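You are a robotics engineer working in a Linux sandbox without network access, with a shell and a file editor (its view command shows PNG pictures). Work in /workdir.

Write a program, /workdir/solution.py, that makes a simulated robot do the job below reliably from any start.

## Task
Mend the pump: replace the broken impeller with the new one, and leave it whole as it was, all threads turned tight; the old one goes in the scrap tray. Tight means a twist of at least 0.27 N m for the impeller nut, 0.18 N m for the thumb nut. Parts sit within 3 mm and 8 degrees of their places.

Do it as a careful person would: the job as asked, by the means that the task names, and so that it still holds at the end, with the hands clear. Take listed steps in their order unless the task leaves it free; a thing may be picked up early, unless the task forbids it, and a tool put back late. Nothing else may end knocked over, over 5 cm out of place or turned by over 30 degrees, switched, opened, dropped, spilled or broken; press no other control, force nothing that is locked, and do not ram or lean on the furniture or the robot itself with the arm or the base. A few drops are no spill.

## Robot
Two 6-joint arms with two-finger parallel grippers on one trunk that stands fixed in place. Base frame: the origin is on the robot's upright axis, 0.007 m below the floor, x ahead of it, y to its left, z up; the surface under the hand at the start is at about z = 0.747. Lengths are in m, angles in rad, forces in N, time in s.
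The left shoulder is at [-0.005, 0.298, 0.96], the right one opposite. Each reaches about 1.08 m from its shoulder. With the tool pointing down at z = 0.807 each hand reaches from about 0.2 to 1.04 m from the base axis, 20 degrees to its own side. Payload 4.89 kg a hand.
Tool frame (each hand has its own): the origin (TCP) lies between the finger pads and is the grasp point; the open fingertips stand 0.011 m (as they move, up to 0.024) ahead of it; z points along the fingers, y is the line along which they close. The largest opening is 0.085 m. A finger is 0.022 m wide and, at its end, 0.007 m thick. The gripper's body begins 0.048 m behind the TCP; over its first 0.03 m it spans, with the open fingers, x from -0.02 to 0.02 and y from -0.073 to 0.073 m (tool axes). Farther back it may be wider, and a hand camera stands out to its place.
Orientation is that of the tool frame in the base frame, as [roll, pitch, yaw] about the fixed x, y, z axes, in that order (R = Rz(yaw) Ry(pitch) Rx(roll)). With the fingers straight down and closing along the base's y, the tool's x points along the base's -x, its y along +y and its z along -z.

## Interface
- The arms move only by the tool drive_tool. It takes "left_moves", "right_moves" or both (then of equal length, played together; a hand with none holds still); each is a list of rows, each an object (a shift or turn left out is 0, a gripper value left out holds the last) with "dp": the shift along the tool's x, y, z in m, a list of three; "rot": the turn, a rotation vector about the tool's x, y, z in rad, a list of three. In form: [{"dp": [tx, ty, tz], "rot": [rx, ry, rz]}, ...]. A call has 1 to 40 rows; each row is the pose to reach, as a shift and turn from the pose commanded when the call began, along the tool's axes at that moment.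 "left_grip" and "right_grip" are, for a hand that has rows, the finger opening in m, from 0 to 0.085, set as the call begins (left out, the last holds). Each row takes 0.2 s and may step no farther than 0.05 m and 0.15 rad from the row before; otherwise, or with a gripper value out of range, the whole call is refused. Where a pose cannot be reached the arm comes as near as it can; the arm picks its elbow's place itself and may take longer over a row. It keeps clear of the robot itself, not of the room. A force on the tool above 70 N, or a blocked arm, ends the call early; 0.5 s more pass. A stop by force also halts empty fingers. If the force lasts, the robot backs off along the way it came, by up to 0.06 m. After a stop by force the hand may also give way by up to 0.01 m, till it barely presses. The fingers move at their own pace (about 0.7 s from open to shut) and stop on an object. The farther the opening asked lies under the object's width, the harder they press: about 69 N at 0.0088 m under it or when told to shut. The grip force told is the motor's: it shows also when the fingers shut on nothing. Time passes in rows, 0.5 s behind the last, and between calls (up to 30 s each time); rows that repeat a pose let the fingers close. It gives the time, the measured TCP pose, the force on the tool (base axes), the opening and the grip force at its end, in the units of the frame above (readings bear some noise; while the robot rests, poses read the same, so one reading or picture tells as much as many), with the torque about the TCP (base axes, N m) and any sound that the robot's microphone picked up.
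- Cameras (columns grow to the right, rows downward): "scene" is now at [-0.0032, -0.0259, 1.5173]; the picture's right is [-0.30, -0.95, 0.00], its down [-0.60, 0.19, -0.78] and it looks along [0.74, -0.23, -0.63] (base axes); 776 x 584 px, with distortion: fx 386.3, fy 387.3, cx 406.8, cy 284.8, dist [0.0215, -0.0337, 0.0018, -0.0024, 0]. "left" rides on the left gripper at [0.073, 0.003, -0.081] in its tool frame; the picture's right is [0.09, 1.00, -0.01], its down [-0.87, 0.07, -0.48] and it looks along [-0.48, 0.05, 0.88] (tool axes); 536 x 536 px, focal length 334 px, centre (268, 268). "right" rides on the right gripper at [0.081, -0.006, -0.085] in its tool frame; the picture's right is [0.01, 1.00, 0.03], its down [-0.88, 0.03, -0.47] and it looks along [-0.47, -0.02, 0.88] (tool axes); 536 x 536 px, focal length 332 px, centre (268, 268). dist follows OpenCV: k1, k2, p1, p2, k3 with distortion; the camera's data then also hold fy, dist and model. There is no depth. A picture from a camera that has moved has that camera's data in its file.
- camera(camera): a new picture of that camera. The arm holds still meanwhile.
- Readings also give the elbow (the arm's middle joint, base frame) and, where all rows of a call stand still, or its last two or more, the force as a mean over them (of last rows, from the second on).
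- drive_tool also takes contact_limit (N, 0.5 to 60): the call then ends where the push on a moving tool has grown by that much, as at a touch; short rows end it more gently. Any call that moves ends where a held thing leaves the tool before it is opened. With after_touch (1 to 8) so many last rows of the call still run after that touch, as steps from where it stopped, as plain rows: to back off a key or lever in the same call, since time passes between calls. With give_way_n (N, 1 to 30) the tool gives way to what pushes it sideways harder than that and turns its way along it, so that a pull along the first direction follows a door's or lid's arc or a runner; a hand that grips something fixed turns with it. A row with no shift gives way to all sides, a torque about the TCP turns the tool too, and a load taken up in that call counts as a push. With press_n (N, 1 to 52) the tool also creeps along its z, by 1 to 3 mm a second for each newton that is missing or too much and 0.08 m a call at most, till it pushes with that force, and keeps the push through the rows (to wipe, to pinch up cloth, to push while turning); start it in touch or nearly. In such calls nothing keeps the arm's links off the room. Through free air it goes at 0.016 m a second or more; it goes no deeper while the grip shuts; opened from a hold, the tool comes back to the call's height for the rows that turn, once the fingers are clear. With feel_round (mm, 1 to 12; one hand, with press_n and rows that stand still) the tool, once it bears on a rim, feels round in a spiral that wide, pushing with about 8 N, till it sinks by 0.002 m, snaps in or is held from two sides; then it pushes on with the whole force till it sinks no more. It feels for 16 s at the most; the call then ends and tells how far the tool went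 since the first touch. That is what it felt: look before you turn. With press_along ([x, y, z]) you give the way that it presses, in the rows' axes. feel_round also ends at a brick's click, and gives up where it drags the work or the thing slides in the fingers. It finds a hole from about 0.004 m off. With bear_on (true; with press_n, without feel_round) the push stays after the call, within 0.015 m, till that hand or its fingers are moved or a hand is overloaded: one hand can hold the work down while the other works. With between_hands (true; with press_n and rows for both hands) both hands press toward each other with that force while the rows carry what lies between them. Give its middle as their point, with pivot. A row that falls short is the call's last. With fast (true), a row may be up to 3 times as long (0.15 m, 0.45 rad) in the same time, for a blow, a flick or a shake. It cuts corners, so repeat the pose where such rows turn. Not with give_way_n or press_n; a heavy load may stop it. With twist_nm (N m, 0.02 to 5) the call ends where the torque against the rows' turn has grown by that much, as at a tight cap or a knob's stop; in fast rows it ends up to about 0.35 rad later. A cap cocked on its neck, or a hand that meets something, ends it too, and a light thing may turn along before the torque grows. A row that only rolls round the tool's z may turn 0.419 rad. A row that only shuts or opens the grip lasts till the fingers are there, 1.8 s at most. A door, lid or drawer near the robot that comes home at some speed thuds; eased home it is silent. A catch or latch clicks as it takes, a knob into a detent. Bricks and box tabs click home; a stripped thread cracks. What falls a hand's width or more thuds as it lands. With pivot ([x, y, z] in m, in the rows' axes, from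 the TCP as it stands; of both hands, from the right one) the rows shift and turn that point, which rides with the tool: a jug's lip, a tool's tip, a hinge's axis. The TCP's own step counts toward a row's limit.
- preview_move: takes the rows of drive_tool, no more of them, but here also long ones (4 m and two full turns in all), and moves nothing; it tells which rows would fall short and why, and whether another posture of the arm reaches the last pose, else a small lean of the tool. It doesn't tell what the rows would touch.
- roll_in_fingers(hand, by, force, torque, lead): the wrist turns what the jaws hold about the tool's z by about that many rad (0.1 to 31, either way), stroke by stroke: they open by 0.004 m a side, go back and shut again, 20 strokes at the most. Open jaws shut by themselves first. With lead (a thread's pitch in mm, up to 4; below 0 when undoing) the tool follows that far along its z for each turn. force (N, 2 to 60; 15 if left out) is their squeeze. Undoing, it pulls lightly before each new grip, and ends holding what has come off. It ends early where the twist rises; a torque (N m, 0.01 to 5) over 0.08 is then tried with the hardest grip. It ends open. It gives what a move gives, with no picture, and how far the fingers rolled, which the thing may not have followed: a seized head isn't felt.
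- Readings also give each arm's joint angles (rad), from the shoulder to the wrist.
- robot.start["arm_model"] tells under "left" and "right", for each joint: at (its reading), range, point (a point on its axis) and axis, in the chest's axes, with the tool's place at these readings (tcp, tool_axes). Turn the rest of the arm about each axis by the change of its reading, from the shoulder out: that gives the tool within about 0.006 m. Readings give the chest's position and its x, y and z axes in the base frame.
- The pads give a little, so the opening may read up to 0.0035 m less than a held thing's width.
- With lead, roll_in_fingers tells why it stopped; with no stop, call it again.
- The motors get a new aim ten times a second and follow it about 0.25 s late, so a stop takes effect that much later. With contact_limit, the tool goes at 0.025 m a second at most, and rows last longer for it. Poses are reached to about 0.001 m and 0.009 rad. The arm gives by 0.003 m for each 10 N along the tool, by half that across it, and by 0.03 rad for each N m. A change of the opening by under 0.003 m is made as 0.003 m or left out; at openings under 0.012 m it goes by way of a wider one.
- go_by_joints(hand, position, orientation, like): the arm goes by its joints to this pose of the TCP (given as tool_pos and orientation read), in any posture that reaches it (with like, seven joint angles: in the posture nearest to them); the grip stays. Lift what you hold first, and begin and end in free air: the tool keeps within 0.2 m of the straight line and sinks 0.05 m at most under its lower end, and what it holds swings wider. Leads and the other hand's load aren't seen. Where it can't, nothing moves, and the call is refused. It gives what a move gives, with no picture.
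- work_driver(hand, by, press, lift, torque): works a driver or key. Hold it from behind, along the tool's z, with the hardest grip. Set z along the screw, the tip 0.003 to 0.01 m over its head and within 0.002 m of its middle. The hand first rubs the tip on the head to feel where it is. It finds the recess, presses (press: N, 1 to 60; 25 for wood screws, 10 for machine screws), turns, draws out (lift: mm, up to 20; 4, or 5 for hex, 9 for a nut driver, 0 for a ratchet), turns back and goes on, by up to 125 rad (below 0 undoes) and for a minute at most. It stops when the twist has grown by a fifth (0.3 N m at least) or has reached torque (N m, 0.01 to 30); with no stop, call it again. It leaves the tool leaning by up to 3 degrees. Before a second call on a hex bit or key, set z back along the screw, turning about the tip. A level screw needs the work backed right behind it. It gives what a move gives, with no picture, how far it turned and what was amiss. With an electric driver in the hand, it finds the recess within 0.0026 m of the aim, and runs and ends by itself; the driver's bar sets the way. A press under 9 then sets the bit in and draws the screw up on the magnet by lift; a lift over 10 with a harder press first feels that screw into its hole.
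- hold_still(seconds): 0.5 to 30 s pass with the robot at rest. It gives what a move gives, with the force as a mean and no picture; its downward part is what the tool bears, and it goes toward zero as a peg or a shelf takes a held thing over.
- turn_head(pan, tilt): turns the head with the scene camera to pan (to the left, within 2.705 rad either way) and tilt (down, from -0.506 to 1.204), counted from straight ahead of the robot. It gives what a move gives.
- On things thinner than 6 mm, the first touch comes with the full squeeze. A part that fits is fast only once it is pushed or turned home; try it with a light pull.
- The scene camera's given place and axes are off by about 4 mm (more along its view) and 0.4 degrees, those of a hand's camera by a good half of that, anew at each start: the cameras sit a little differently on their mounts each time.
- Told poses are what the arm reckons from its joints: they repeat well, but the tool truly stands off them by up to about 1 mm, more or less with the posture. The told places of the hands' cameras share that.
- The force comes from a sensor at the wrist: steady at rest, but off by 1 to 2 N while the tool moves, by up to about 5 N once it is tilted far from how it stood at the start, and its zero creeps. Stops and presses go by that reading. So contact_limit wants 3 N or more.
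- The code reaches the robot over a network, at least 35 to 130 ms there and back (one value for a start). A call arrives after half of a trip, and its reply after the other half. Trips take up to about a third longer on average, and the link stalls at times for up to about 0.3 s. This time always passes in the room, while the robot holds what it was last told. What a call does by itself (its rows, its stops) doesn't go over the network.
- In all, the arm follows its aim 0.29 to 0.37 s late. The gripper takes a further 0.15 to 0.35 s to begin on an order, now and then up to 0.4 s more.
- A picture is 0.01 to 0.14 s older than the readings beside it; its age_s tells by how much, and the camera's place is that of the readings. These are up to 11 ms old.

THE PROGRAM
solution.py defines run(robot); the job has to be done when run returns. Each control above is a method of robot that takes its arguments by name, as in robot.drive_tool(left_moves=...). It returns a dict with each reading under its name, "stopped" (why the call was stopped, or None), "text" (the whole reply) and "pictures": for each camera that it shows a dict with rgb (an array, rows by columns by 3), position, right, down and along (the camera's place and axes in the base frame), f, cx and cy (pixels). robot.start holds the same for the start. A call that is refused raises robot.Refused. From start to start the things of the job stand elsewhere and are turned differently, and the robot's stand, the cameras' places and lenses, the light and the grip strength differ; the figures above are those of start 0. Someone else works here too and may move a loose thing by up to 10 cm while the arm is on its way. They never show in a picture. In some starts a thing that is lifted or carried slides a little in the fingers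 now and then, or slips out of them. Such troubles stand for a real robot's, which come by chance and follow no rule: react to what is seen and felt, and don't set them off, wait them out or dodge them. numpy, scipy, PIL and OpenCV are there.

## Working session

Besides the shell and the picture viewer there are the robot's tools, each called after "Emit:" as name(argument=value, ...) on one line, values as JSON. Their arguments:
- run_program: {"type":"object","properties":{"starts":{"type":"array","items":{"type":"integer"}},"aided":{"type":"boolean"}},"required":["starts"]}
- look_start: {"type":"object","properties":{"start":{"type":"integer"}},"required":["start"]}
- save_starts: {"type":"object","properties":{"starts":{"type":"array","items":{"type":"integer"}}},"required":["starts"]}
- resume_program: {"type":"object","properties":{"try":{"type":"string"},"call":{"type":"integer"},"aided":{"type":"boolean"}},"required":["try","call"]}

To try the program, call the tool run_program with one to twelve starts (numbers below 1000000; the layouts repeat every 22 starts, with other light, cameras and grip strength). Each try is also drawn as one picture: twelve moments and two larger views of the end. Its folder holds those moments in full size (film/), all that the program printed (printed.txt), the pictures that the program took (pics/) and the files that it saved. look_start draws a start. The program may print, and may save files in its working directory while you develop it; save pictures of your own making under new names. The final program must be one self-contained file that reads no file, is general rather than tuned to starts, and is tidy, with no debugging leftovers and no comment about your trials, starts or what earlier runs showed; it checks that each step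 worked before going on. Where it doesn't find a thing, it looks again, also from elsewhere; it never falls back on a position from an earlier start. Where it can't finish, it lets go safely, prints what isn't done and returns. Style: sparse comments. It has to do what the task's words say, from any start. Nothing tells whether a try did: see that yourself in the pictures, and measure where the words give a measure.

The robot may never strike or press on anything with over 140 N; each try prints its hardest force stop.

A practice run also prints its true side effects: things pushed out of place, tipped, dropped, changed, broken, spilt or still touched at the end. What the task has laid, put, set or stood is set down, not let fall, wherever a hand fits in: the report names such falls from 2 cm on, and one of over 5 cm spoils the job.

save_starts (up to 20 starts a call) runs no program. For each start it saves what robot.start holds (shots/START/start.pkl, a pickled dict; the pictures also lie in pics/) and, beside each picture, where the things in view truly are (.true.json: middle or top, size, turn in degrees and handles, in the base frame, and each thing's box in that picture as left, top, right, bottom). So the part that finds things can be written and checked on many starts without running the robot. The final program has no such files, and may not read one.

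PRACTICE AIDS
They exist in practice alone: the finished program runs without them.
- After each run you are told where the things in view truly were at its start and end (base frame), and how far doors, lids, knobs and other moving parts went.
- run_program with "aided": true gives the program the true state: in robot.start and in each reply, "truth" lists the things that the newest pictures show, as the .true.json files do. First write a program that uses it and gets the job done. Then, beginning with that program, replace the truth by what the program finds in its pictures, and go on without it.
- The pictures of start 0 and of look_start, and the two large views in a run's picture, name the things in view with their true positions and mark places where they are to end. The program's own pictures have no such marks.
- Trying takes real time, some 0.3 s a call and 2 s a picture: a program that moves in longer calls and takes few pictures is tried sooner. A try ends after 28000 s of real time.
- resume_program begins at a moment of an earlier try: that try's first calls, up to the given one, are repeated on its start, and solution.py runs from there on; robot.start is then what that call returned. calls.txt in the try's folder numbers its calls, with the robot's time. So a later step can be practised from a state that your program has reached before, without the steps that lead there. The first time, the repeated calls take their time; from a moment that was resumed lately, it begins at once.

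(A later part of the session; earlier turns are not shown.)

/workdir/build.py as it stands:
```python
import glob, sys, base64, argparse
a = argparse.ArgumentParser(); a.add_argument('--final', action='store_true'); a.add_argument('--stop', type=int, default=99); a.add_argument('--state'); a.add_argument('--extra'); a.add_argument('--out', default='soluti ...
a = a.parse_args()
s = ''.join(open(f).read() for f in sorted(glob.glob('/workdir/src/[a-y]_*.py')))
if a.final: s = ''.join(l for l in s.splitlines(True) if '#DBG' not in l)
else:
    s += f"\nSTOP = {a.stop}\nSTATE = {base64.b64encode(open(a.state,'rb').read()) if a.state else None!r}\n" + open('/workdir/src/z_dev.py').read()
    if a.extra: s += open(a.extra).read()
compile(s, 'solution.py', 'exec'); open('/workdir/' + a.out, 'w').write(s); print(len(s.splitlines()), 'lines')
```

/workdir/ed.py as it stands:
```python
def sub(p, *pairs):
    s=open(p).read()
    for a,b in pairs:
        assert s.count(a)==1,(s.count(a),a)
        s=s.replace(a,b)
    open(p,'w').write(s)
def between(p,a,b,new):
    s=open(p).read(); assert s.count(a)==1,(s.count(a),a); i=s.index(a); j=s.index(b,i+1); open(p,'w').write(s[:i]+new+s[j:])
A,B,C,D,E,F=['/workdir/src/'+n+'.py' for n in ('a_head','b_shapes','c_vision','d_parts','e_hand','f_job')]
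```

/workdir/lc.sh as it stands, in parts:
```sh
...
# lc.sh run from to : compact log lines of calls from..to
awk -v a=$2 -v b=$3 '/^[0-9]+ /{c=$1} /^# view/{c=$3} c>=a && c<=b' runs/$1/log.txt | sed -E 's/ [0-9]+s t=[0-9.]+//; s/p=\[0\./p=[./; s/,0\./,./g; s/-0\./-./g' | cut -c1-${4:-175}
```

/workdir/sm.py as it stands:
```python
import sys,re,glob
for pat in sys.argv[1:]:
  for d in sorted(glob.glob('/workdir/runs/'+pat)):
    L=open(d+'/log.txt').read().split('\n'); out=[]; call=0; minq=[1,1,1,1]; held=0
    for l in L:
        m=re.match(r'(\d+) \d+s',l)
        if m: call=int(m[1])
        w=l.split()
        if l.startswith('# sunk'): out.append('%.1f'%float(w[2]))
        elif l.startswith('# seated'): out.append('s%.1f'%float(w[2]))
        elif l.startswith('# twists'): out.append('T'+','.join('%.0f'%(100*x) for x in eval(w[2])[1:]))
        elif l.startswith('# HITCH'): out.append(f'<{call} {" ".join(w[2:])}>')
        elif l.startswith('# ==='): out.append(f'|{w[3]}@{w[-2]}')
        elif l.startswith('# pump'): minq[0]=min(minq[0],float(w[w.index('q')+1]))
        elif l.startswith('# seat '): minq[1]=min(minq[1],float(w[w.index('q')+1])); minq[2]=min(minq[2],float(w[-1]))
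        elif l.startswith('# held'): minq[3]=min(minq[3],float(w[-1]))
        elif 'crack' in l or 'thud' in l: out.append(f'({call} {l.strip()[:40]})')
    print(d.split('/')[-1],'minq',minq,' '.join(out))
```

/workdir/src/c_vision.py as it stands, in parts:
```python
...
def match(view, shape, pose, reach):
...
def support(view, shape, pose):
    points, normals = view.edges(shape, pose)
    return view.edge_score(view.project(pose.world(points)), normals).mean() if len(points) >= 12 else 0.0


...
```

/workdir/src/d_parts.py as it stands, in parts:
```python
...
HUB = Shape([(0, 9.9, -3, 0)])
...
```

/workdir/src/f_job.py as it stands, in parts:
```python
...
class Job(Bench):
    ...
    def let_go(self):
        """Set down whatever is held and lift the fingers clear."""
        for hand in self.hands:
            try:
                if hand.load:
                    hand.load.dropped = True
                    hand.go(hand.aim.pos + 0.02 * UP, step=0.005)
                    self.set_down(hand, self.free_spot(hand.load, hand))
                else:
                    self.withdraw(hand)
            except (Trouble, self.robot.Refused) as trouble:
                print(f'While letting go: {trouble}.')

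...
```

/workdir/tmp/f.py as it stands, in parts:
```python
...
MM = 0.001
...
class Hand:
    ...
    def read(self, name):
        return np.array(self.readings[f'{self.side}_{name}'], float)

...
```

Emit:
run_program(starts=[300,301,302,303,304,305,306,307,308,309,310,311])

```text
start 300: the program ran to its end; ended at 1200 s after 655 calls; force stops 0; side effects: none; picture: runs/037_start300/film.png
truly, at the start (base frame, m): spare sump pump middle [0.704, -0.061, 0.813], turned -88.0 degrees; new impeller middle [0.74, -0.252, 0.747], turned -82.0 degrees; intake cover middle [0.694, -0.062, 0.87], turned -88.0 degrees; impeller nut middle [0.694, -0.062, 0.884], turned -88.0 degrees; thumb nut middle [0.692, -0.001, 0.879], turned -4.0 degrees; thumb nut middle [0.696, -0.122, 0.88], turned -132.0 degrees; scrap top [0.759, 0.218, 0.74], turned -118.0 degrees; scrap tray middle [0.759, 0.218, 0.749], turned -118.0 degrees
truly, at the end (base frame, m): spare sump pump middle [0.704, -0.061, 0.813], turned -87.0 degrees; intake cover middle [0.693, -0.062, 0.87], turned -87.0 degrees; thumb nut middle [0.691, -0.001, 0.879], turned 81.0 degrees; thumb nut middle [0.697, -0.121, 0.879], turned 5.0 degrees; broken impeller middle [0.761, 0.216, 0.751], turned -44.0 degrees; scrap top [0.759, 0.218, 0.74], turned -118.0 degrees
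The impeller nut is tight at 0.47 N m.
The thumb nut is tight at 0.37 N m.
The thumb nut is tight at 0.34 N m.
The pump is mended.

start 301: the program ran to its end; ended at 1121 s after 605 calls; force stops 0; side effects: none; picture: runs/037_start301/film.png
truly, at the start (base frame, m): spare sump pump middle [0.742, 0.161, 0.809], turned -81.0 degrees; new impeller middle [0.783, -0.073, 0.746], turned 12.0 degrees; intake cover middle [0.733, 0.159, 0.864], turned -81.0 degrees; impeller nut middle [0.733, 0.159, 0.879], turned 64.0 degrees; thumb nut middle [0.724, 0.216, 0.872], turned -81.0 degrees; thumb nut middle [0.742, 0.103, 0.872], turned -81.0 degrees; scrap top [0.761, 0.44, 0.74], turned -74.0 degrees; scrap tray middle [0.761, 0.44, 0.749], turned -74.0 degrees
truly, at the end (base frame, m): spare sump pump middle [0.743, 0.16, 0.809], turned -83.0 degrees; intake cover middle [0.734, 0.159, 0.864], turned -83.0 degrees; impeller nut middle [0.733, 0.159, 0.877], turned 56.0 degrees; thumb nut middle [0.726, 0.216, 0.872], turned 30.0 degrees; thumb nut middle [0.741, 0.102, 0.872], turned 78.0 degrees; broken impeller middle [0.763, 0.442, 0.75], turned -13.0 degrees; scrap top [0.761, 0.44, 0.74], turned -74.0 degrees
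The impeller nut is tight at 0.45 N m.
The thumb nut is tight at 0.37 N m.
The thumb nut is tight at 0.30 N m.
The pump is mended.

start 302: the program ran to its end; ended at 1323 s after 751 calls; force stops 0; side effects: none; picture: runs/037_start302/film.png
truly, at the start (base frame, m): spare sump pump middle [0.717, 0.077, 0.82], turned -81.0 degrees; new impeller middle [0.754, -0.149, 0.754], turned 10.0 degrees; intake cover middle [0.707, 0.076, 0.877], turned -81.0 degrees; impeller nut middle [0.707, 0.076, 0.891], turned -81.0 degrees; thumb nut middle [0.698, 0.135, 0.887], turned -130.0 degrees; thumb nut middle [0.716, 0.016, 0.887], turned -12.0 degrees; scrap top [0.707, 0.304, 0.747], turned -87.0 degrees; scrap tray middle [0.707, 0.304, 0.756], turned -87.0 degrees
truly, at the end (base frame, m): spare sump pump middle [0.716, 0.082, 0.82], turned -81.0 degrees; intake cover middle [0.707, 0.081, 0.877], turned -81.0 degrees; impeller nut middle [0.707, 0.08, 0.891], turned 74.0 degrees; thumb nut middle [0.697, 0.14, 0.886], turned -88.0 degrees; thumb nut middle [0.716, 0.021, 0.886], turned 146.0 degrees; broken impeller middle [0.709, 0.304, 0.758], turned -5.0 degrees; scrap top [0.707, 0.304, 0.747], turned -87.0 degrees
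Hitch: the impeller nut slipped out of the fingers.
The impeller nut is tight at 0.45 N m.
Hitch: the thumb nut slipped out of the fingers.
The thumb nut is tight at 0.35 N m.
The thumb nut is tight at 0.35 N m.
The pump is mended.

start 303: the program ran to its end; ended at 1235 s after 655 calls; force stops 0; side effects: none; picture: runs/037_start303/film.png
truly, at the start (base frame, m): spare sump pump middle [0.739, -0.17, 0.824], turned -100.0 degrees; new impeller middle [0.733, -0.346, 0.759], turned -11.0 degrees; intake cover middle [0.73, -0.169, 0.881], turned -100.0 degrees; thumb nut middle [0.741, -0.11, 0.889], turned -100.0 degrees; thumb nut middle [0.719, -0.227, 0.89], turned 39.0 degrees; scrap top [0.804, 0.147, 0.752], turned -100.0 degrees; scrap tray middle [0.804, 0.147, 0.761], turned -100.0 degrees
truly, at the end (base frame, m): spare sump pump middle [0.739, -0.174, 0.824], turned -101.0 degrees; intake cover middle [0.73, -0.172, 0.881], turned -101.0 degrees; thumb nut middle [0.741, -0.113, 0.889], turned 176.0 degrees; thumb nut middle [0.718, -0.23, 0.889], turned -22.0 degrees; broken impeller middle [0.804, 0.149, 0.763], turned -52.0 degrees; scrap top [0.804, 0.147, 0.752], turned -100.0 degrees
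The impeller nut is tight at 0.47 N m.
The thumb nut is tight at 0.31 N m.
The thumb nut is tight at 0.36 N m.
The pump is mended.

start 304: the program ran to its end; ended at 1252 s after 651 calls; force stops 0; side effects: none; picture: runs/037_start304/film.png
truly, at the start (base frame, m): spare sump pump middle [0.715, -0.058, 0.814], turned -85.0 degrees; new impeller middle [0.753, -0.286, 0.749], turned 4.0 degrees; intake cover middle [0.706, -0.059, 0.871], turned -85.0 degrees; impeller nut middle [0.706, -0.059, 0.885], turned 44.0 degrees; thumb nut middle [0.701, 0.0, 0.88], turned -133.0 degrees; thumb nut middle [0.711, -0.118, 0.88], turned 180.0 degrees; scrap top [0.735, 0.186, 0.743], turned -69.0 degrees; scrap tray middle [0.735, 0.186, 0.752], turned -69.0 degrees
truly, at the end (base frame, m): spare sump pump middle [0.715, -0.06, 0.814], turned -87.0 degrees; intake cover middle [0.705, -0.06, 0.871], turned -87.0 degrees; thumb nut middle [0.703, -0.001, 0.879], turned 3.0 degrees; thumb nut middle [0.708, -0.119, 0.879], turned -24.0 degrees; broken impeller middle [0.736, 0.186, 0.753], turned -47.0 degrees; scrap top [0.735, 0.186, 0.743], turned -69.0 degrees
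The impeller nut is tight at 0.44 N m.
The thumb nut is tight at 0.33 N m.
The thumb nut is tight at 0.35 N m.
The pump is mended.

start 305: the program ran to its end; ended at 1367 s after 734 calls; force stops 0; side effects: none; picture: runs/037_start305/film.png
truly, at the start (base frame, m): spare sump pump middle [0.788, 0.045, 0.825], turned -76.0 degrees; new impeller middle [0.849, -0.192, 0.76], turned 24.0 degrees; intake cover middle [0.779, 0.043, 0.883], turned -76.0 degrees; impeller nut middle [0.779, 0.043, 0.897], turned -170.0 degrees; thumb nut middle [0.765, 0.101, 0.891], turned -76.0 degrees; thumb nut middle [0.793, -0.015, 0.892], turned 91.0 degrees; scrap top [0.771, 0.337, 0.754], turned -100.0 degrees
truly, at the end (base frame, m): spare sump pump middle [0.789, 0.045, 0.825], turned -74.0 degrees; intake cover middle [0.78, 0.042, 0.883], turned -74.0 degrees; impeller nut middle [0.78, 0.043, 0.896], turned -101.0 degrees; thumb nut middle [0.763, 0.1, 0.891], turned 98.0 degrees; thumb nut middle [0.796, -0.015, 0.891], turned -22.0 degrees; broken impeller middle [0.772, 0.337, 0.764], turned 0.0 degrees; scrap top [0.771, 0.337, 0.754], turned -100.0 degrees
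The impeller nut is tight at 0.46 N m.
The thumb nut is tight at 0.32 N m.
The thumb nut is tight at 0.33 N m.
The pump is mended.

start 306: the program ran to its end; ended at 1418 s after 751 calls; force stops 0; side effects: none; picture: runs/037_start306/film.png
truly, at the start (base frame, m): spare sump pump middle [0.909, -0.24, 0.821], turned -114.0 degrees; new impeller middle [0.848, -0.508, 0.753], turned -179.0 degrees; intake cover middle [0.9, -0.236, 0.88], turned -114.0 degrees; thumb nut middle [0.925, -0.18, 0.888], turned 51.0 degrees; thumb nut middle [0.875, -0.292, 0.888], turned -114.0 degrees; scrap top [0.89, -0.007, 0.746], turned -102.0 degrees
truly, at the end (base frame, m): spare sump pump middle [0.908, -0.239, 0.821], turned -114.0 degrees; new impeller middle [0.899, -0.235, 0.874], turned 57.0 degrees; intake cover middle [0.899, -0.235, 0.879], turned -113.0 degrees; thumb nut middle [0.924, -0.179, 0.888], turned 42.0 degrees; thumb nut middle [0.874, -0.291, 0.888], turned -102.0 degrees; broken impeller middle [0.892, -0.006, 0.757], turned -34.0 degrees; scrap top [0.89, -0.007, 0.746], turned -102.0 degrees
Hitch: the new impeller is not on its seat.
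The impeller nut is tight at 0.46 N m.
The thumb nut is tight at 0.32 N m.
The thumb nut is tight at 0.34 N m.
The pump is mended.

start 307: the program ran to its end; ended at 1218 s after 663 calls; force stops 0; side effects: none; picture: runs/037_start307/film.png
truly, at the start (base frame, m): spare sump pump middle [0.858, 0.022, 0.809], turned -88.0 degrees; new impeller middle [0.891, -0.199, 0.741], turned -117.0 degrees; intake cover middle [0.848, 0.022, 0.868], turned -88.0 degrees; thumb nut middle [0.846, 0.084, 0.877], turned 96.0 degrees; thumb nut middle [0.851, -0.04, 0.877], turned 160.0 degrees; scrap top [0.883, 0.32, 0.734], turned -84.0 degrees
truly, at the end (base frame, m): spare sump pump middle [0.856, 0.021, 0.809], turned -91.0 degrees; intake cover middle [0.846, 0.02, 0.868], turned -91.0 degrees; impeller nut middle [0.846, 0.021, 0.883], turned -92.0 degrees; thumb nut middle [0.847, 0.083, 0.877], turned -68.0 degrees; thumb nut middle [0.845, -0.041, 0.877], turned 15.0 degrees; broken impeller middle [0.885, 0.319, 0.745], turned -16.0 degrees; scrap top [0.883, 0.32, 0.734], turned -84.0 degrees
The impeller nut is tight at 0.45 N m.
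The thumb nut is tight at 0.33 N m.
The thumb nut is tight at 0.34 N m.
The pump is mended.

start 308: the program ran to its end; ended at 1257 s after 704 calls; force stops 0; side effects: none; picture: runs/037_start308/film.png
truly, at the start (base frame, m): spare sump pump middle [0.795, -0.295, 0.826], turned -104.0 degrees; new impeller middle [0.74, -0.519, 0.758], turned -9.0 degrees; intake cover middle [0.785, -0.293, 0.886], turned -104.0 degrees; thumb nut middle [0.8, -0.233, 0.896], turned 110.0 degrees; thumb nut middle [0.77, -0.353, 0.894], turned -104.0 degrees; scrap top [0.921, -0.007, 0.751], turned -109.0 degrees
truly, at the end (base frame, m): spare sump pump middle [0.794, -0.295, 0.826], turned -104.0 degrees; intake cover middle [0.785, -0.292, 0.886], turned -104.0 degrees; thumb nut middle [0.799, -0.232, 0.894], turned 59.0 degrees; thumb nut middle [0.769, -0.353, 0.894], turned 152.0 degrees; broken impeller middle [0.922, -0.006, 0.762], turned -46.0 degrees; scrap top [0.921, -0.007, 0.751], turned -109.0 degrees
Hitch: the fingers missed the broken impeller.
The impeller nut is tight at 0.52 N m.
The thumb nut is tight at 0.30 N m.
The thumb nut is tight at 0.37 N m.
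The pump is mended.

start 309: the program ran to its end; ended at 1283 s after 698 calls; force stops 0; side effects: none; picture: runs/037_start309/film.png
truly, at the start (base frame, m): spare sump pump middle [0.83, -0.08, 0.813], turned -105.0 degrees; new impeller middle [0.751, -0.353, 0.745], turned 6.0 degrees; intake cover middle [0.82, -0.077, 0.873], turned -105.0 degrees; thumb nut middle [0.837, -0.017, 0.882], turned 135.0 degrees; thumb nut middle [0.804, -0.137, 0.882], turned -105.0 degrees; scrap top [0.795, 0.139, 0.738], turned -68.0 degrees; scrap tray middle [0.795, 0.139, 0.748], turned -68.0 degrees
truly, at the end (base frame, m): spare sump pump middle [0.832, -0.083, 0.813], turned -105.0 degrees; intake cover middle [0.821, -0.08, 0.873], turned -105.0 degrees; thumb nut middle [0.838, -0.02, 0.882], turned 174.0 degrees; thumb nut middle [0.805, -0.14, 0.882], turned -41.0 degrees; broken impeller middle [0.798, 0.134, 0.749], turned -65.0 degrees; scrap top [0.795, 0.139, 0.738], turned -68.0 degrees
The impeller nut is tight at 0.50 N m.
The thumb nut is tight at 0.39 N m.
The thumb nut is tight at 0.30 N m.
The pump is mended.

start 310: the program ran to its end; ended at 1329 s after 680 calls; force stops 0; side effects: none; picture: runs/037_start310/film.png
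truly, at the start (base frame, m): spare sump pump middle [0.743, 0.101, 0.809], turned -86.0 degrees; new impeller middle [0.79, -0.145, 0.742], turned 96.0 degrees; intake cover middle [0.733, 0.1, 0.867], turned -86.0 degrees; thumb nut middle [0.729, 0.161, 0.875], turned -86.0 degrees; thumb nut middle [0.737, 0.04, 0.875], turned -86.0 degrees; scrap top [0.773, 0.405, 0.735], turned -108.0 degrees; scrap tray middle [0.773, 0.405, 0.744], turned -108.0 degrees
truly, at the end (base frame, m): spare sump pump middle [0.744, 0.101, 0.809], turned -85.0 degrees; intake cover middle [0.734, 0.099, 0.867], turned -85.0 degrees; impeller nut middle [0.734, 0.1, 0.881], turned -22.0 degrees; thumb nut middle [0.728, 0.161, 0.875], turned -77.0 degrees; thumb nut middle [0.74, 0.04, 0.875], turned -69.0 degrees; broken impeller middle [0.775, 0.404, 0.746], turned -11.0 degrees; scrap top [0.773, 0.405, 0.735], turned -108.0 degrees
The impeller nut is tight at 0.50 N m.
The thumb nut is tight at 0.30 N m.
The thumb nut is tight at 0.36 N m.
The pump is mended.

start 311: the program ran to its end; ended at 1334 s after 689 calls; force stops 0; side effects: none; picture: runs/037_start311/film.png
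truly, at the start (base frame, m): spare sump pump middle [0.824, -0.017, 0.809], turned -88.0 degrees; new impeller middle [0.874, -0.232, 0.744], turned 106.0 degrees; intake cover middle [0.815, -0.017, 0.866], turned -88.0 degrees; thumb nut middle [0.812, 0.042, 0.875], turned -153.0 degrees; thumb nut middle [0.817, -0.077, 0.874], turned -88.0 degrees; scrap top [0.859, 0.27, 0.738], turned -94.0 degrees; scrap tray middle [0.859, 0.27, 0.747], turned -94.0 degrees
truly, at the end (base frame, m): spare sump pump middle [0.826, -0.016, 0.809], turned -88.0 degrees; intake cover middle [0.816, -0.017, 0.866], turned -88.0 degrees; thumb nut middle [0.814, 0.043, 0.874], turned 16.0 degrees; thumb nut middle [0.818, -0.076, 0.874], turned 67.0 degrees; broken impeller middle [0.859, 0.269, 0.748], turned -49.0 degrees; scrap top [0.859, 0.27, 0.738], turned -94.0 degrees
Hitch: the fingers missed the impeller nut.
The impeller nut is tight at 0.49 N m.
The thumb nut is tight at 0.33 N m.
The thumb nut is tight at 0.39 N m.
The pump is mended.
```

```bash
cd /workdir; python3 sm.py '037_*' | cut -c1-520; grep "^# seat" runs/037_start306/log.txt; grep -h "^# seat new" runs/037_*/log.txt
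```

```text
037_start300 minq [0.645, 0.734, 0.511, 0.677] |1@27 |2@86 |3@138 |4@160 |5@218 |6@237 |7@280 10.7 s-0.3 |8@325 11.0 s0.1 |9@363 4.5 T10,22,12,39,36,27,27,47,68 |10@442 10.5 s0.4 |11@473 0.4 0.2 0.1 4.5 T12,20,20,22,28,24,36,44 |12@562 4.7 T16,10,15,21,21,2,34,34 |13@637 |14@654
037_start301 minq [0.734, 0.746, 0.593, 0.684] |1@27 |2@81 |3@140 |4@158 |5@209 |6@230 |7@253 10.5 s-0.2 |8@297 10.6 s-0.3 |9@336 4.8 T17,22,18,30,27,42,43,47,45 |10@416 11.0 s0.0 |11@445 4.8 T15,21,21,22,20,27,37,38 |12@517 4.8 T16,14,8,20,19,34,30 |13@587 |14@603
037_start302 minq [0.633, 0.37, -0.595, 0.646] |1@27 |2@88 |3@153 |4@175 |5@235 |6@254 |7@280 10.6 s0.2 |8@346 11.2 s0.3 |9@385 <406 the impeller nut slipped out of the fingers> 5.0 T14,21,30,25,33,45,48 |10@492 11.3 s-1.1 |11@523 (543 > heard: thud) <543 the thumb nut slipped out of the fingers> 0.5 0.2 2.9 T14,16,20,18,20,24,26,34,36 |12@660 0.4 2.8 T14,-0,19,20,21,34,26,35,50 |13@748 |14@748
037_start303 minq [0.744, 0.751, 0.596, 0.74] |1@27 |2@84 |3@145 |4@167 |5@231 |6@250 |7@295 11.0 s0.0 |8@340 11.2 s0.1 |9@376 4.7 T22,32,37,42,47,48 |10@452 10.9 s0.1 |11@480 0.5 4.3 T13,18,20,23,25,29,29,31,41 |12@560 0.3 0.7 0.0 -0.2 4.3 T12,18,22,26,26,24,36,40 |13@652 |14@652
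037_start304 minq [0.665, 0.7, 0.547, 0.576] |1@27 |2@84 |3@139 |4@161 |5@225 |6@244 |7@294 11.5 s0.1 |8@344 11.0 s0.1 |9@383 3.6 T22,35,38,42,44,48 |10@466 11.4 s0.3 |11@494 4.0 T16,17,20,21,31,28,33,33 |12@570 2.3 T9,10,8,15,5,22,9,29,25,35,40 |13@649 |14@649
037_start305 minq [0.706, 0.734, 0.423, 0.726] |1@27 |2@93 |3@153 |4@172 |5@233 |6@252 |7@278 10.8 s0.0 |8@345 11.2 s-0.2 |9@416 4.4 T18,15,22,39,39,40,50,46 |10@492 11.0 s0.1 |11@521 0.7 3.2 T10,12,16,21,27,34,32 |12@610 1.1 0.6 0.5 0.9 0.5 3.3 T5,14,15,6,24,25,27,33,41 |13@712 |14@733
037_start306 minq [0.677, 0.666, 0.341, 0.643] |1@49 |2@120 |3@188 |4@207 |5@273 |6@293 |7@342 10.7 s0.2 <388 the new impeller is not on its seat> |8@399 11.5 s0.3 |9@437 3.4 T24,30,39,43,46,47 |10@512 10.9 s0.5 |11@543 2.5 T12,13,17,18,21,17,7,11,24,24,27,32,38 |12@631 0.5 2.5 T26,29,34,34 |13@714 |14@750
037_start307 minq [0.671, 0.696, 0.617, 0.682] |1@51 |2@107 |3@170 |4@189 |5@245 |6@265 |7@291 11.4 s-0.2 |8@354 10.9 s0.0 |9@393 5.0 T24,28,40,43,45,60 |10@462 11.1 s0.6 |11@491 4.0 T13,16,16,17,24,24,24,25,33,37 |12@567 4.0 T18,12,16,17,23,34,41 |13@643 |14@662
037_start308 minq [0.685, 0.716, 0.584, 0.596] |1@27 |2@88 |3@159 |4@181 |5@243 |6@263 <292 the fingers missed the broken impeller> |7@327 11.4 s-0.0 |8@372 11.0 s0.3 |9@405 3.6 T22,25,30,41,37,52,54 |10@484 11.5 s0.4 |11@518 0.6 0.2 0.4 0.0 0.6 -0.1 0.3 3.0 T16,20,28,27,28,33,30 |12@622 3.4 T12,16,19,26,25,39,37 |13@701 |14@701
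037_start309 minq [0.745, 0.75, 0.506, 0.71] |1@48 |2@104 |3@162 |4@183 |5@248 |6@267 |7@324 10.9 s-0.2 |8@365 11.1 s-0.1 |9@401 3.9 T20,24,31,39,50,50 |10@481 10.6 s0.2 |11@510 4.9 T8,12,16,20,21,32,25,39,41 |12@589 4.9 T18,20,12,6,22,30,36 |13@662 |14@697
037_start310 minq [0.707, 0.758, 0.468, 0.758] |1@27 |2@92 |3@154 |4@174 |5@229 |6@251 |7@277 11.1 s0.0 |8@352 11.0 s0.0 |9@391 4.8 T18,19,33,35,30,25,19,13,39,39,50,61 |10@467 10.3 s0.6 |11@499 0.6 0.9 0.2 0.3 -1.0 3.7 T14,14,15,22,28,30,31 |12@594 0.5 3.5 T11,16,19,19,29,26,36,38 |13@677 |14@677
037_start311 minq [0.742, 0.742, 0.532, 0.708] |1@48 |2@106 |3@168 |4@188 |5@246 |6@266 |7@308 11.0 s-0.2 |8@352 10.8 s-0.1 |9@389 <398 the fingers missed the impeller nut> 2.3 T7,18,31,34,39,49,54 |10@482 11.2 s-0.1 |11@512 0.5 3.7 T15,21,17,19,12,22,33,33 |12@590 3.7 T8,10,21,24,17,21,27,40,39 |13@671 |14@687
# seat thumb nut rise 0.500 q 0.857 col 0.999 0.660
# seat thumb nut rise 0.000 q 0.894 col 0.989 0.631
# seat cover rise 0.500 q 0.715 col 0.980 0.832
# seat impeller nut rise 2.00 q 0.823 col 1.000 0.341
# seat washer rise -0.500 q 0.769 col 1.000 0.889
# seat broken impeller rise -0.500 q 0.827 col 0.993 0.731
# seated 0.152
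# seat new impeller rise 2.00 q 0.736 col 0.976 0.418
# seat new impeller rise 1.50 q 0.705 col 0.969 0.365
# seat new impeller rise 1.000 q 0.755 col 0.976 0.429
# seated 0.332
# seat washer rise -1.50 q 0.666 col 1.000 0.457
# seat impeller nut rise 0.500 q 0.813 col 1.000 0.481
# seated 0.525
# seat cover rise 0.000 q 0.732 col 0.953 0.841
# seat thumb nut rise 0.000 q 0.832 col 0.998 0.532
# seat thumb nut rise 0.000 q 0.883 col 0.977 0.675
# seat new impeller rise 0.500 q 0.854 col 0.973 0.631
# seat new impeller rise 0.500 q 0.901 col 0.951 0.722
# seat new impeller rise 0.000 q 0.841 col 0.918 0.468
# seat new impeller rise 1.000 q 0.860 col 0.976 0.596
# seat new impeller rise 0.500 q 0.771 col 0.972 0.627
# seat new impeller rise 0.000 q 0.865 col 0.967 0.676
# seat new impeller rise 2.00 q 0.736 col 0.976 0.418
# seat new impeller rise 1.50 q 0.705 col 0.969 0.365
# seat new impeller rise 1.000 q 0.755 col 0.976 0.429
# seat new impeller rise -1.000 q 0.843 col 0.894 0.656
# seat new impeller rise -0.500 q 0.765 col 0.975 0.584
# seat new impeller rise 1.50 q 0.824 col 1.000 0.506
# seat new impeller rise 1.000 q 0.850 col 0.919 0.628
# seat new impeller rise 1.000 q 0.823 col 0.949 0.532
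```

View /workdir/runs/037_start306/film.png

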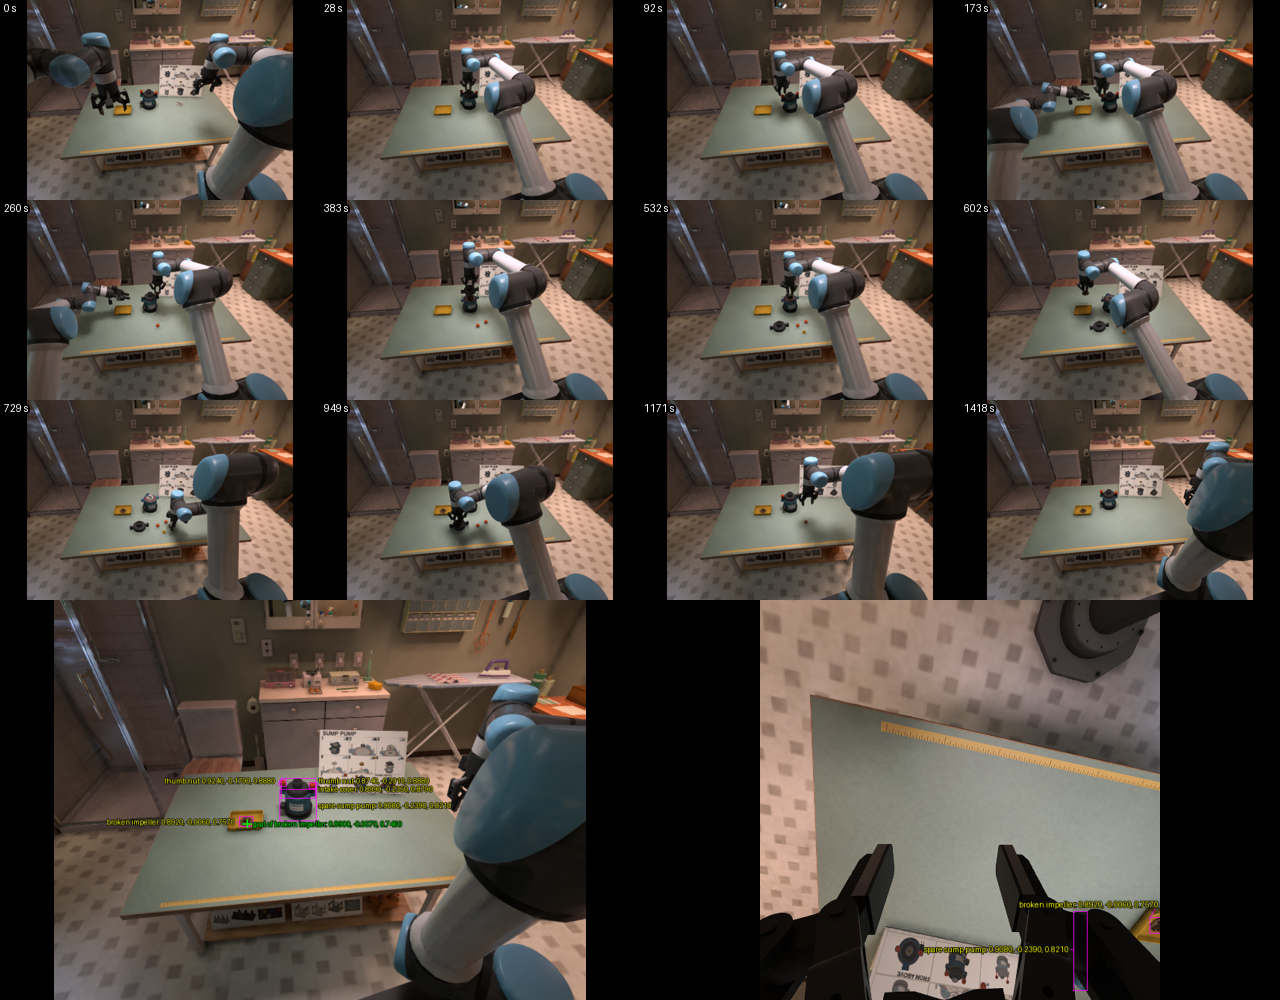

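```bash
cd /workdir && python3 - <<'E'
import glob,re
for f in sorted(glob.glob('runs/02[478]_*/log.txt')+glob.glob('runs/037_*/log.txt')):
    L=open(f).read().split('\n'); seq=[]; out=[]; side='?'; held=''
    for l in L:
        m=re.match(r'\d+ \d+s t=\S+ \S*put_on\S* (\w) .*roll=(\S+)',l)
        if m: side=m[1]
        if l.startswith('# held'): held=l.split('seen')[1].split()[0]
        if l.startswith('# sunk'): w=l.split(); seq.append((float(w[2]),eval(w[3])))
        if l.startswith('# ===') and seq:
            if len(seq)>2: out.append(f"s{l.split()[3]} n={len(seq)} off=({seq[-1][1][0]:.1f},{seq[-1][1][1]:.1f}) held={held}")
            seq=[]
    if out: print(f.split('/')[1],side,' ; '.join(out))
E
```

```text
024_start28 r s9 n=3 off=(-0.4,0.7) held=[-0.525,-0.047,-0.001]
024_start29 r s13 n=5 off=(-0.8,-0.0) held=[0.144,-0.082,0.001]
024_start35 r s13 n=4 off=(-0.4,-0.7) held=[-0.448,-0.331,0.001]
024_start36 r s12 n=8 off=(0.0,0.0) held=[-0.449,0.060,-0.000]
027_start44 r s8 n=3 off=(-0.4,0.7) held=[-0.860,0.391,-0.000]
027_start46 l s12 n=12 off=(-1.1,1.1) held=[1.17,-0.065,0.003]
027_start47 r s12 n=13 off=(-1.6,0.0) held=[0.378,-0.049,0.000] ; s13 n=4 off=(-0.4,-0.7) held=[-0.190,-0.151,0.000]
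027_start61 r s13 n=4 off=(-0.4,-0.7) held=[-0.066,-0.114,-0.000]
027_start62 r s8 n=3 off=(-0.4,0.7) held=[-0.331,0.420,0.000] ; s12 n=4 off=(-0.4,-0.7) held=[0.494,-0.071,0.002]
028_start50 r s8 n=3 off=(-0.6,0.6) held=[0.700,0.204,-0.001]
028_start51 r s13 n=5 off=(-0.1,-0.8) held=[-0.631,-0.230,-0.000]
028_start58 r s8 n=3 off=(-0.6,0.5) held=[-0.898,0.332,0.004]
037_start300 r s12 n=4 off=(-0.1,0.8) held=[0.005,0.185,-0.001]
037_start302 l s12 n=3 off=(0.7,-0.4) held=[0.024,-0.046,0.000]
037_start303 r s13 n=5 off=(-0.1,-0.8) held=[-0.429,-0.002,0.000]
037_start305 l s13 n=6 off=(-0.2,1.1) held=[0.058,-0.068,-0.000]
037_start308 r s12 n=8 off=(-0.9,-0.7) held=[-0.156,0.079,0.000]
037_start310 l s12 n=6 off=(-0.4,1.1) held=[-0.508,-0.034,-0.002]
```

```bash
cd /workdir && grep -n "bare_hub\|rise > 2" src/f_job.py; diff -rq src src_037; grep -n "sunk" -B6 runs/037_start308/log.txt | grep -E "sunk|lower|held|pump " | sed -E 's/ [0-9]+s t=[0-9.]+//' | tail -22 | cut -c1-150
```

```text
179:        bare_hub = max(scores) < 0.2 + sum(support(view, HUB, seat) for view in views)
180:        if bare_hub and part in (self.washer, self.nut) or abs(ear_turn(views, shape, [best] * len(views))) > 0.1:
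823:        if rise is None or rise > 2 * MM:
628-# pump [784.1,-292.4,746.8] -13.3 moved [-0.080,-0.224,0.000] q 0.719
629-# held thumb nut [0.142,0.000,33.5] seen [-0.156,0.079,0.000] 0.000 q 0.957
631-544 put_on.lower.go r p=[0.7985,-0.2314,0.928] e=[1,-1,0] z=[-2,-1] roll=-2.90 F=[0.1,0.3,0.7] Tz=-0.01 g=0.026 gf=29.0
633:# sunk 0.602 [0.000,0.000,0.000]
635-546 put_on.lower.go r p=[0.7979,-0.2314,0.9284] e=[3,-2,0] z=[-1,7] roll=-2.91 F=[-0.4,-0.4,1.5] Tz=-0.01 g=0.026 gf=29.3
637:# sunk 0.202 [-0.789,0.135,0.000]
642-551 put_on.lower.go r p=[0.7985,-0.2313,0.9282] e=[-5,2,0] z=[-4,1] roll=-2.91 F=[-0.4,0.1,0.6] Tz=0.0 g=0.026 gf=29.0
644:# sunk 0.402 [0.789,-0.135,0.000]
648-555 put_on.lower.go r p=[0.7984,-0.2304,0.9286] e=[-2,1,0] z=[-4,0] roll=-2.90 F=[0.0,-0.2,0.5] Tz=0.0 g=0.026 gf=28.8
650:# sunk 0.002 [0.135,0.789,0.000]
652-557 put_on.lower.go r p=[0.7983,-0.2322,0.928] e=[1,2,0] z=[5,-1] roll=-2.91 F=[0.1,0.7,0.1] Tz=-0.02 g=0.026 gf=29.3
654:# sunk 0.602 [-0.135,-0.789,0.000]
659-562 put_on.lower.go r p=[0.7979,-0.231,0.9287] e=[3,-7,0] z=[5,-2] roll=-2.90 F=[0.1,-0.4,1.1] Tz=-0.02 g=0.026 gf=29.2
661:# sunk -0.098 [-0.654,0.923,0.000]
666-567 put_on.lower.go r p=[0.799,-0.2311,0.9283] e=[-3,-1,0] z=[-4,-1] roll=-2.91 F=[-0.1,-0.2,0.9] Tz=0.0 g=0.026 gf=28.7
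668:# sunk 0.302 [0.923,0.654,0.000]
670-569 put_on.lower.go r p=[0.7981,-0.232,0.9256] e=[6,0,0] z=[-3,7] roll=-2.90 F=[0.0,-0.2,0.8] Tz=-0.01 g=0.026 gf=28.8
672:# sunk 3.00 [-0.923,-0.654,0.000]
764-# pump [784.0,-291.8,746.8] -13.4 moved [0.130,0.537,0.000] q 0.697
765-# held thumb nut [0.003,0.000,32.9] seen [-0.486,0.052,-0.000] -0.000 q 0.922
767-649 put_on.lower.go r p=[0.7693,-0.3531,0.9246] e=[-4,-6,0] z=[1,1] roll=-2.89 F=[-0.1,-0.7,0.6] Tz=-0.01 g=0.026 gf=28.8
769:# sunk 3.40 [0.000,0.000,0.000]
```

```bash
cd /workdir && python3 - <<'E'
from ed import *
sub(F,("""        bare_hub = max(scores) < 0.2 + sum(support(view, HUB, seat) for view in views)
        if bare_hub and part in (self.washer, self.nut) or abs(""","""        lead = max(scores) - sum(support(view, HUB, seat) for view in views)
        bare_hub = part is self.washer and lead < 0.2 or part is self.nut and lead < 0.05
        if bare_hub or abs("""),
("if rise is None or rise > 2 * MM:","if rise is None or rise > 2.75 * MM:"),
("""            except (Trouble, self.robot.Refused) as trouble:
                print(f'Hitch""","""            except (Trouble, ValueError, self.robot.Refused) as trouble:
                print(f'Hitch"""),
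("""            except (Trouble, self.robot.Refused) as trouble:
                print(f'While""","""            except (Trouble, ValueError, self.robot.Refused) as trouble:
                print(f'While"""))
E
python3 build.py; rm -rf src_038; cp -r src src_038
```

```text
1659 lines
```

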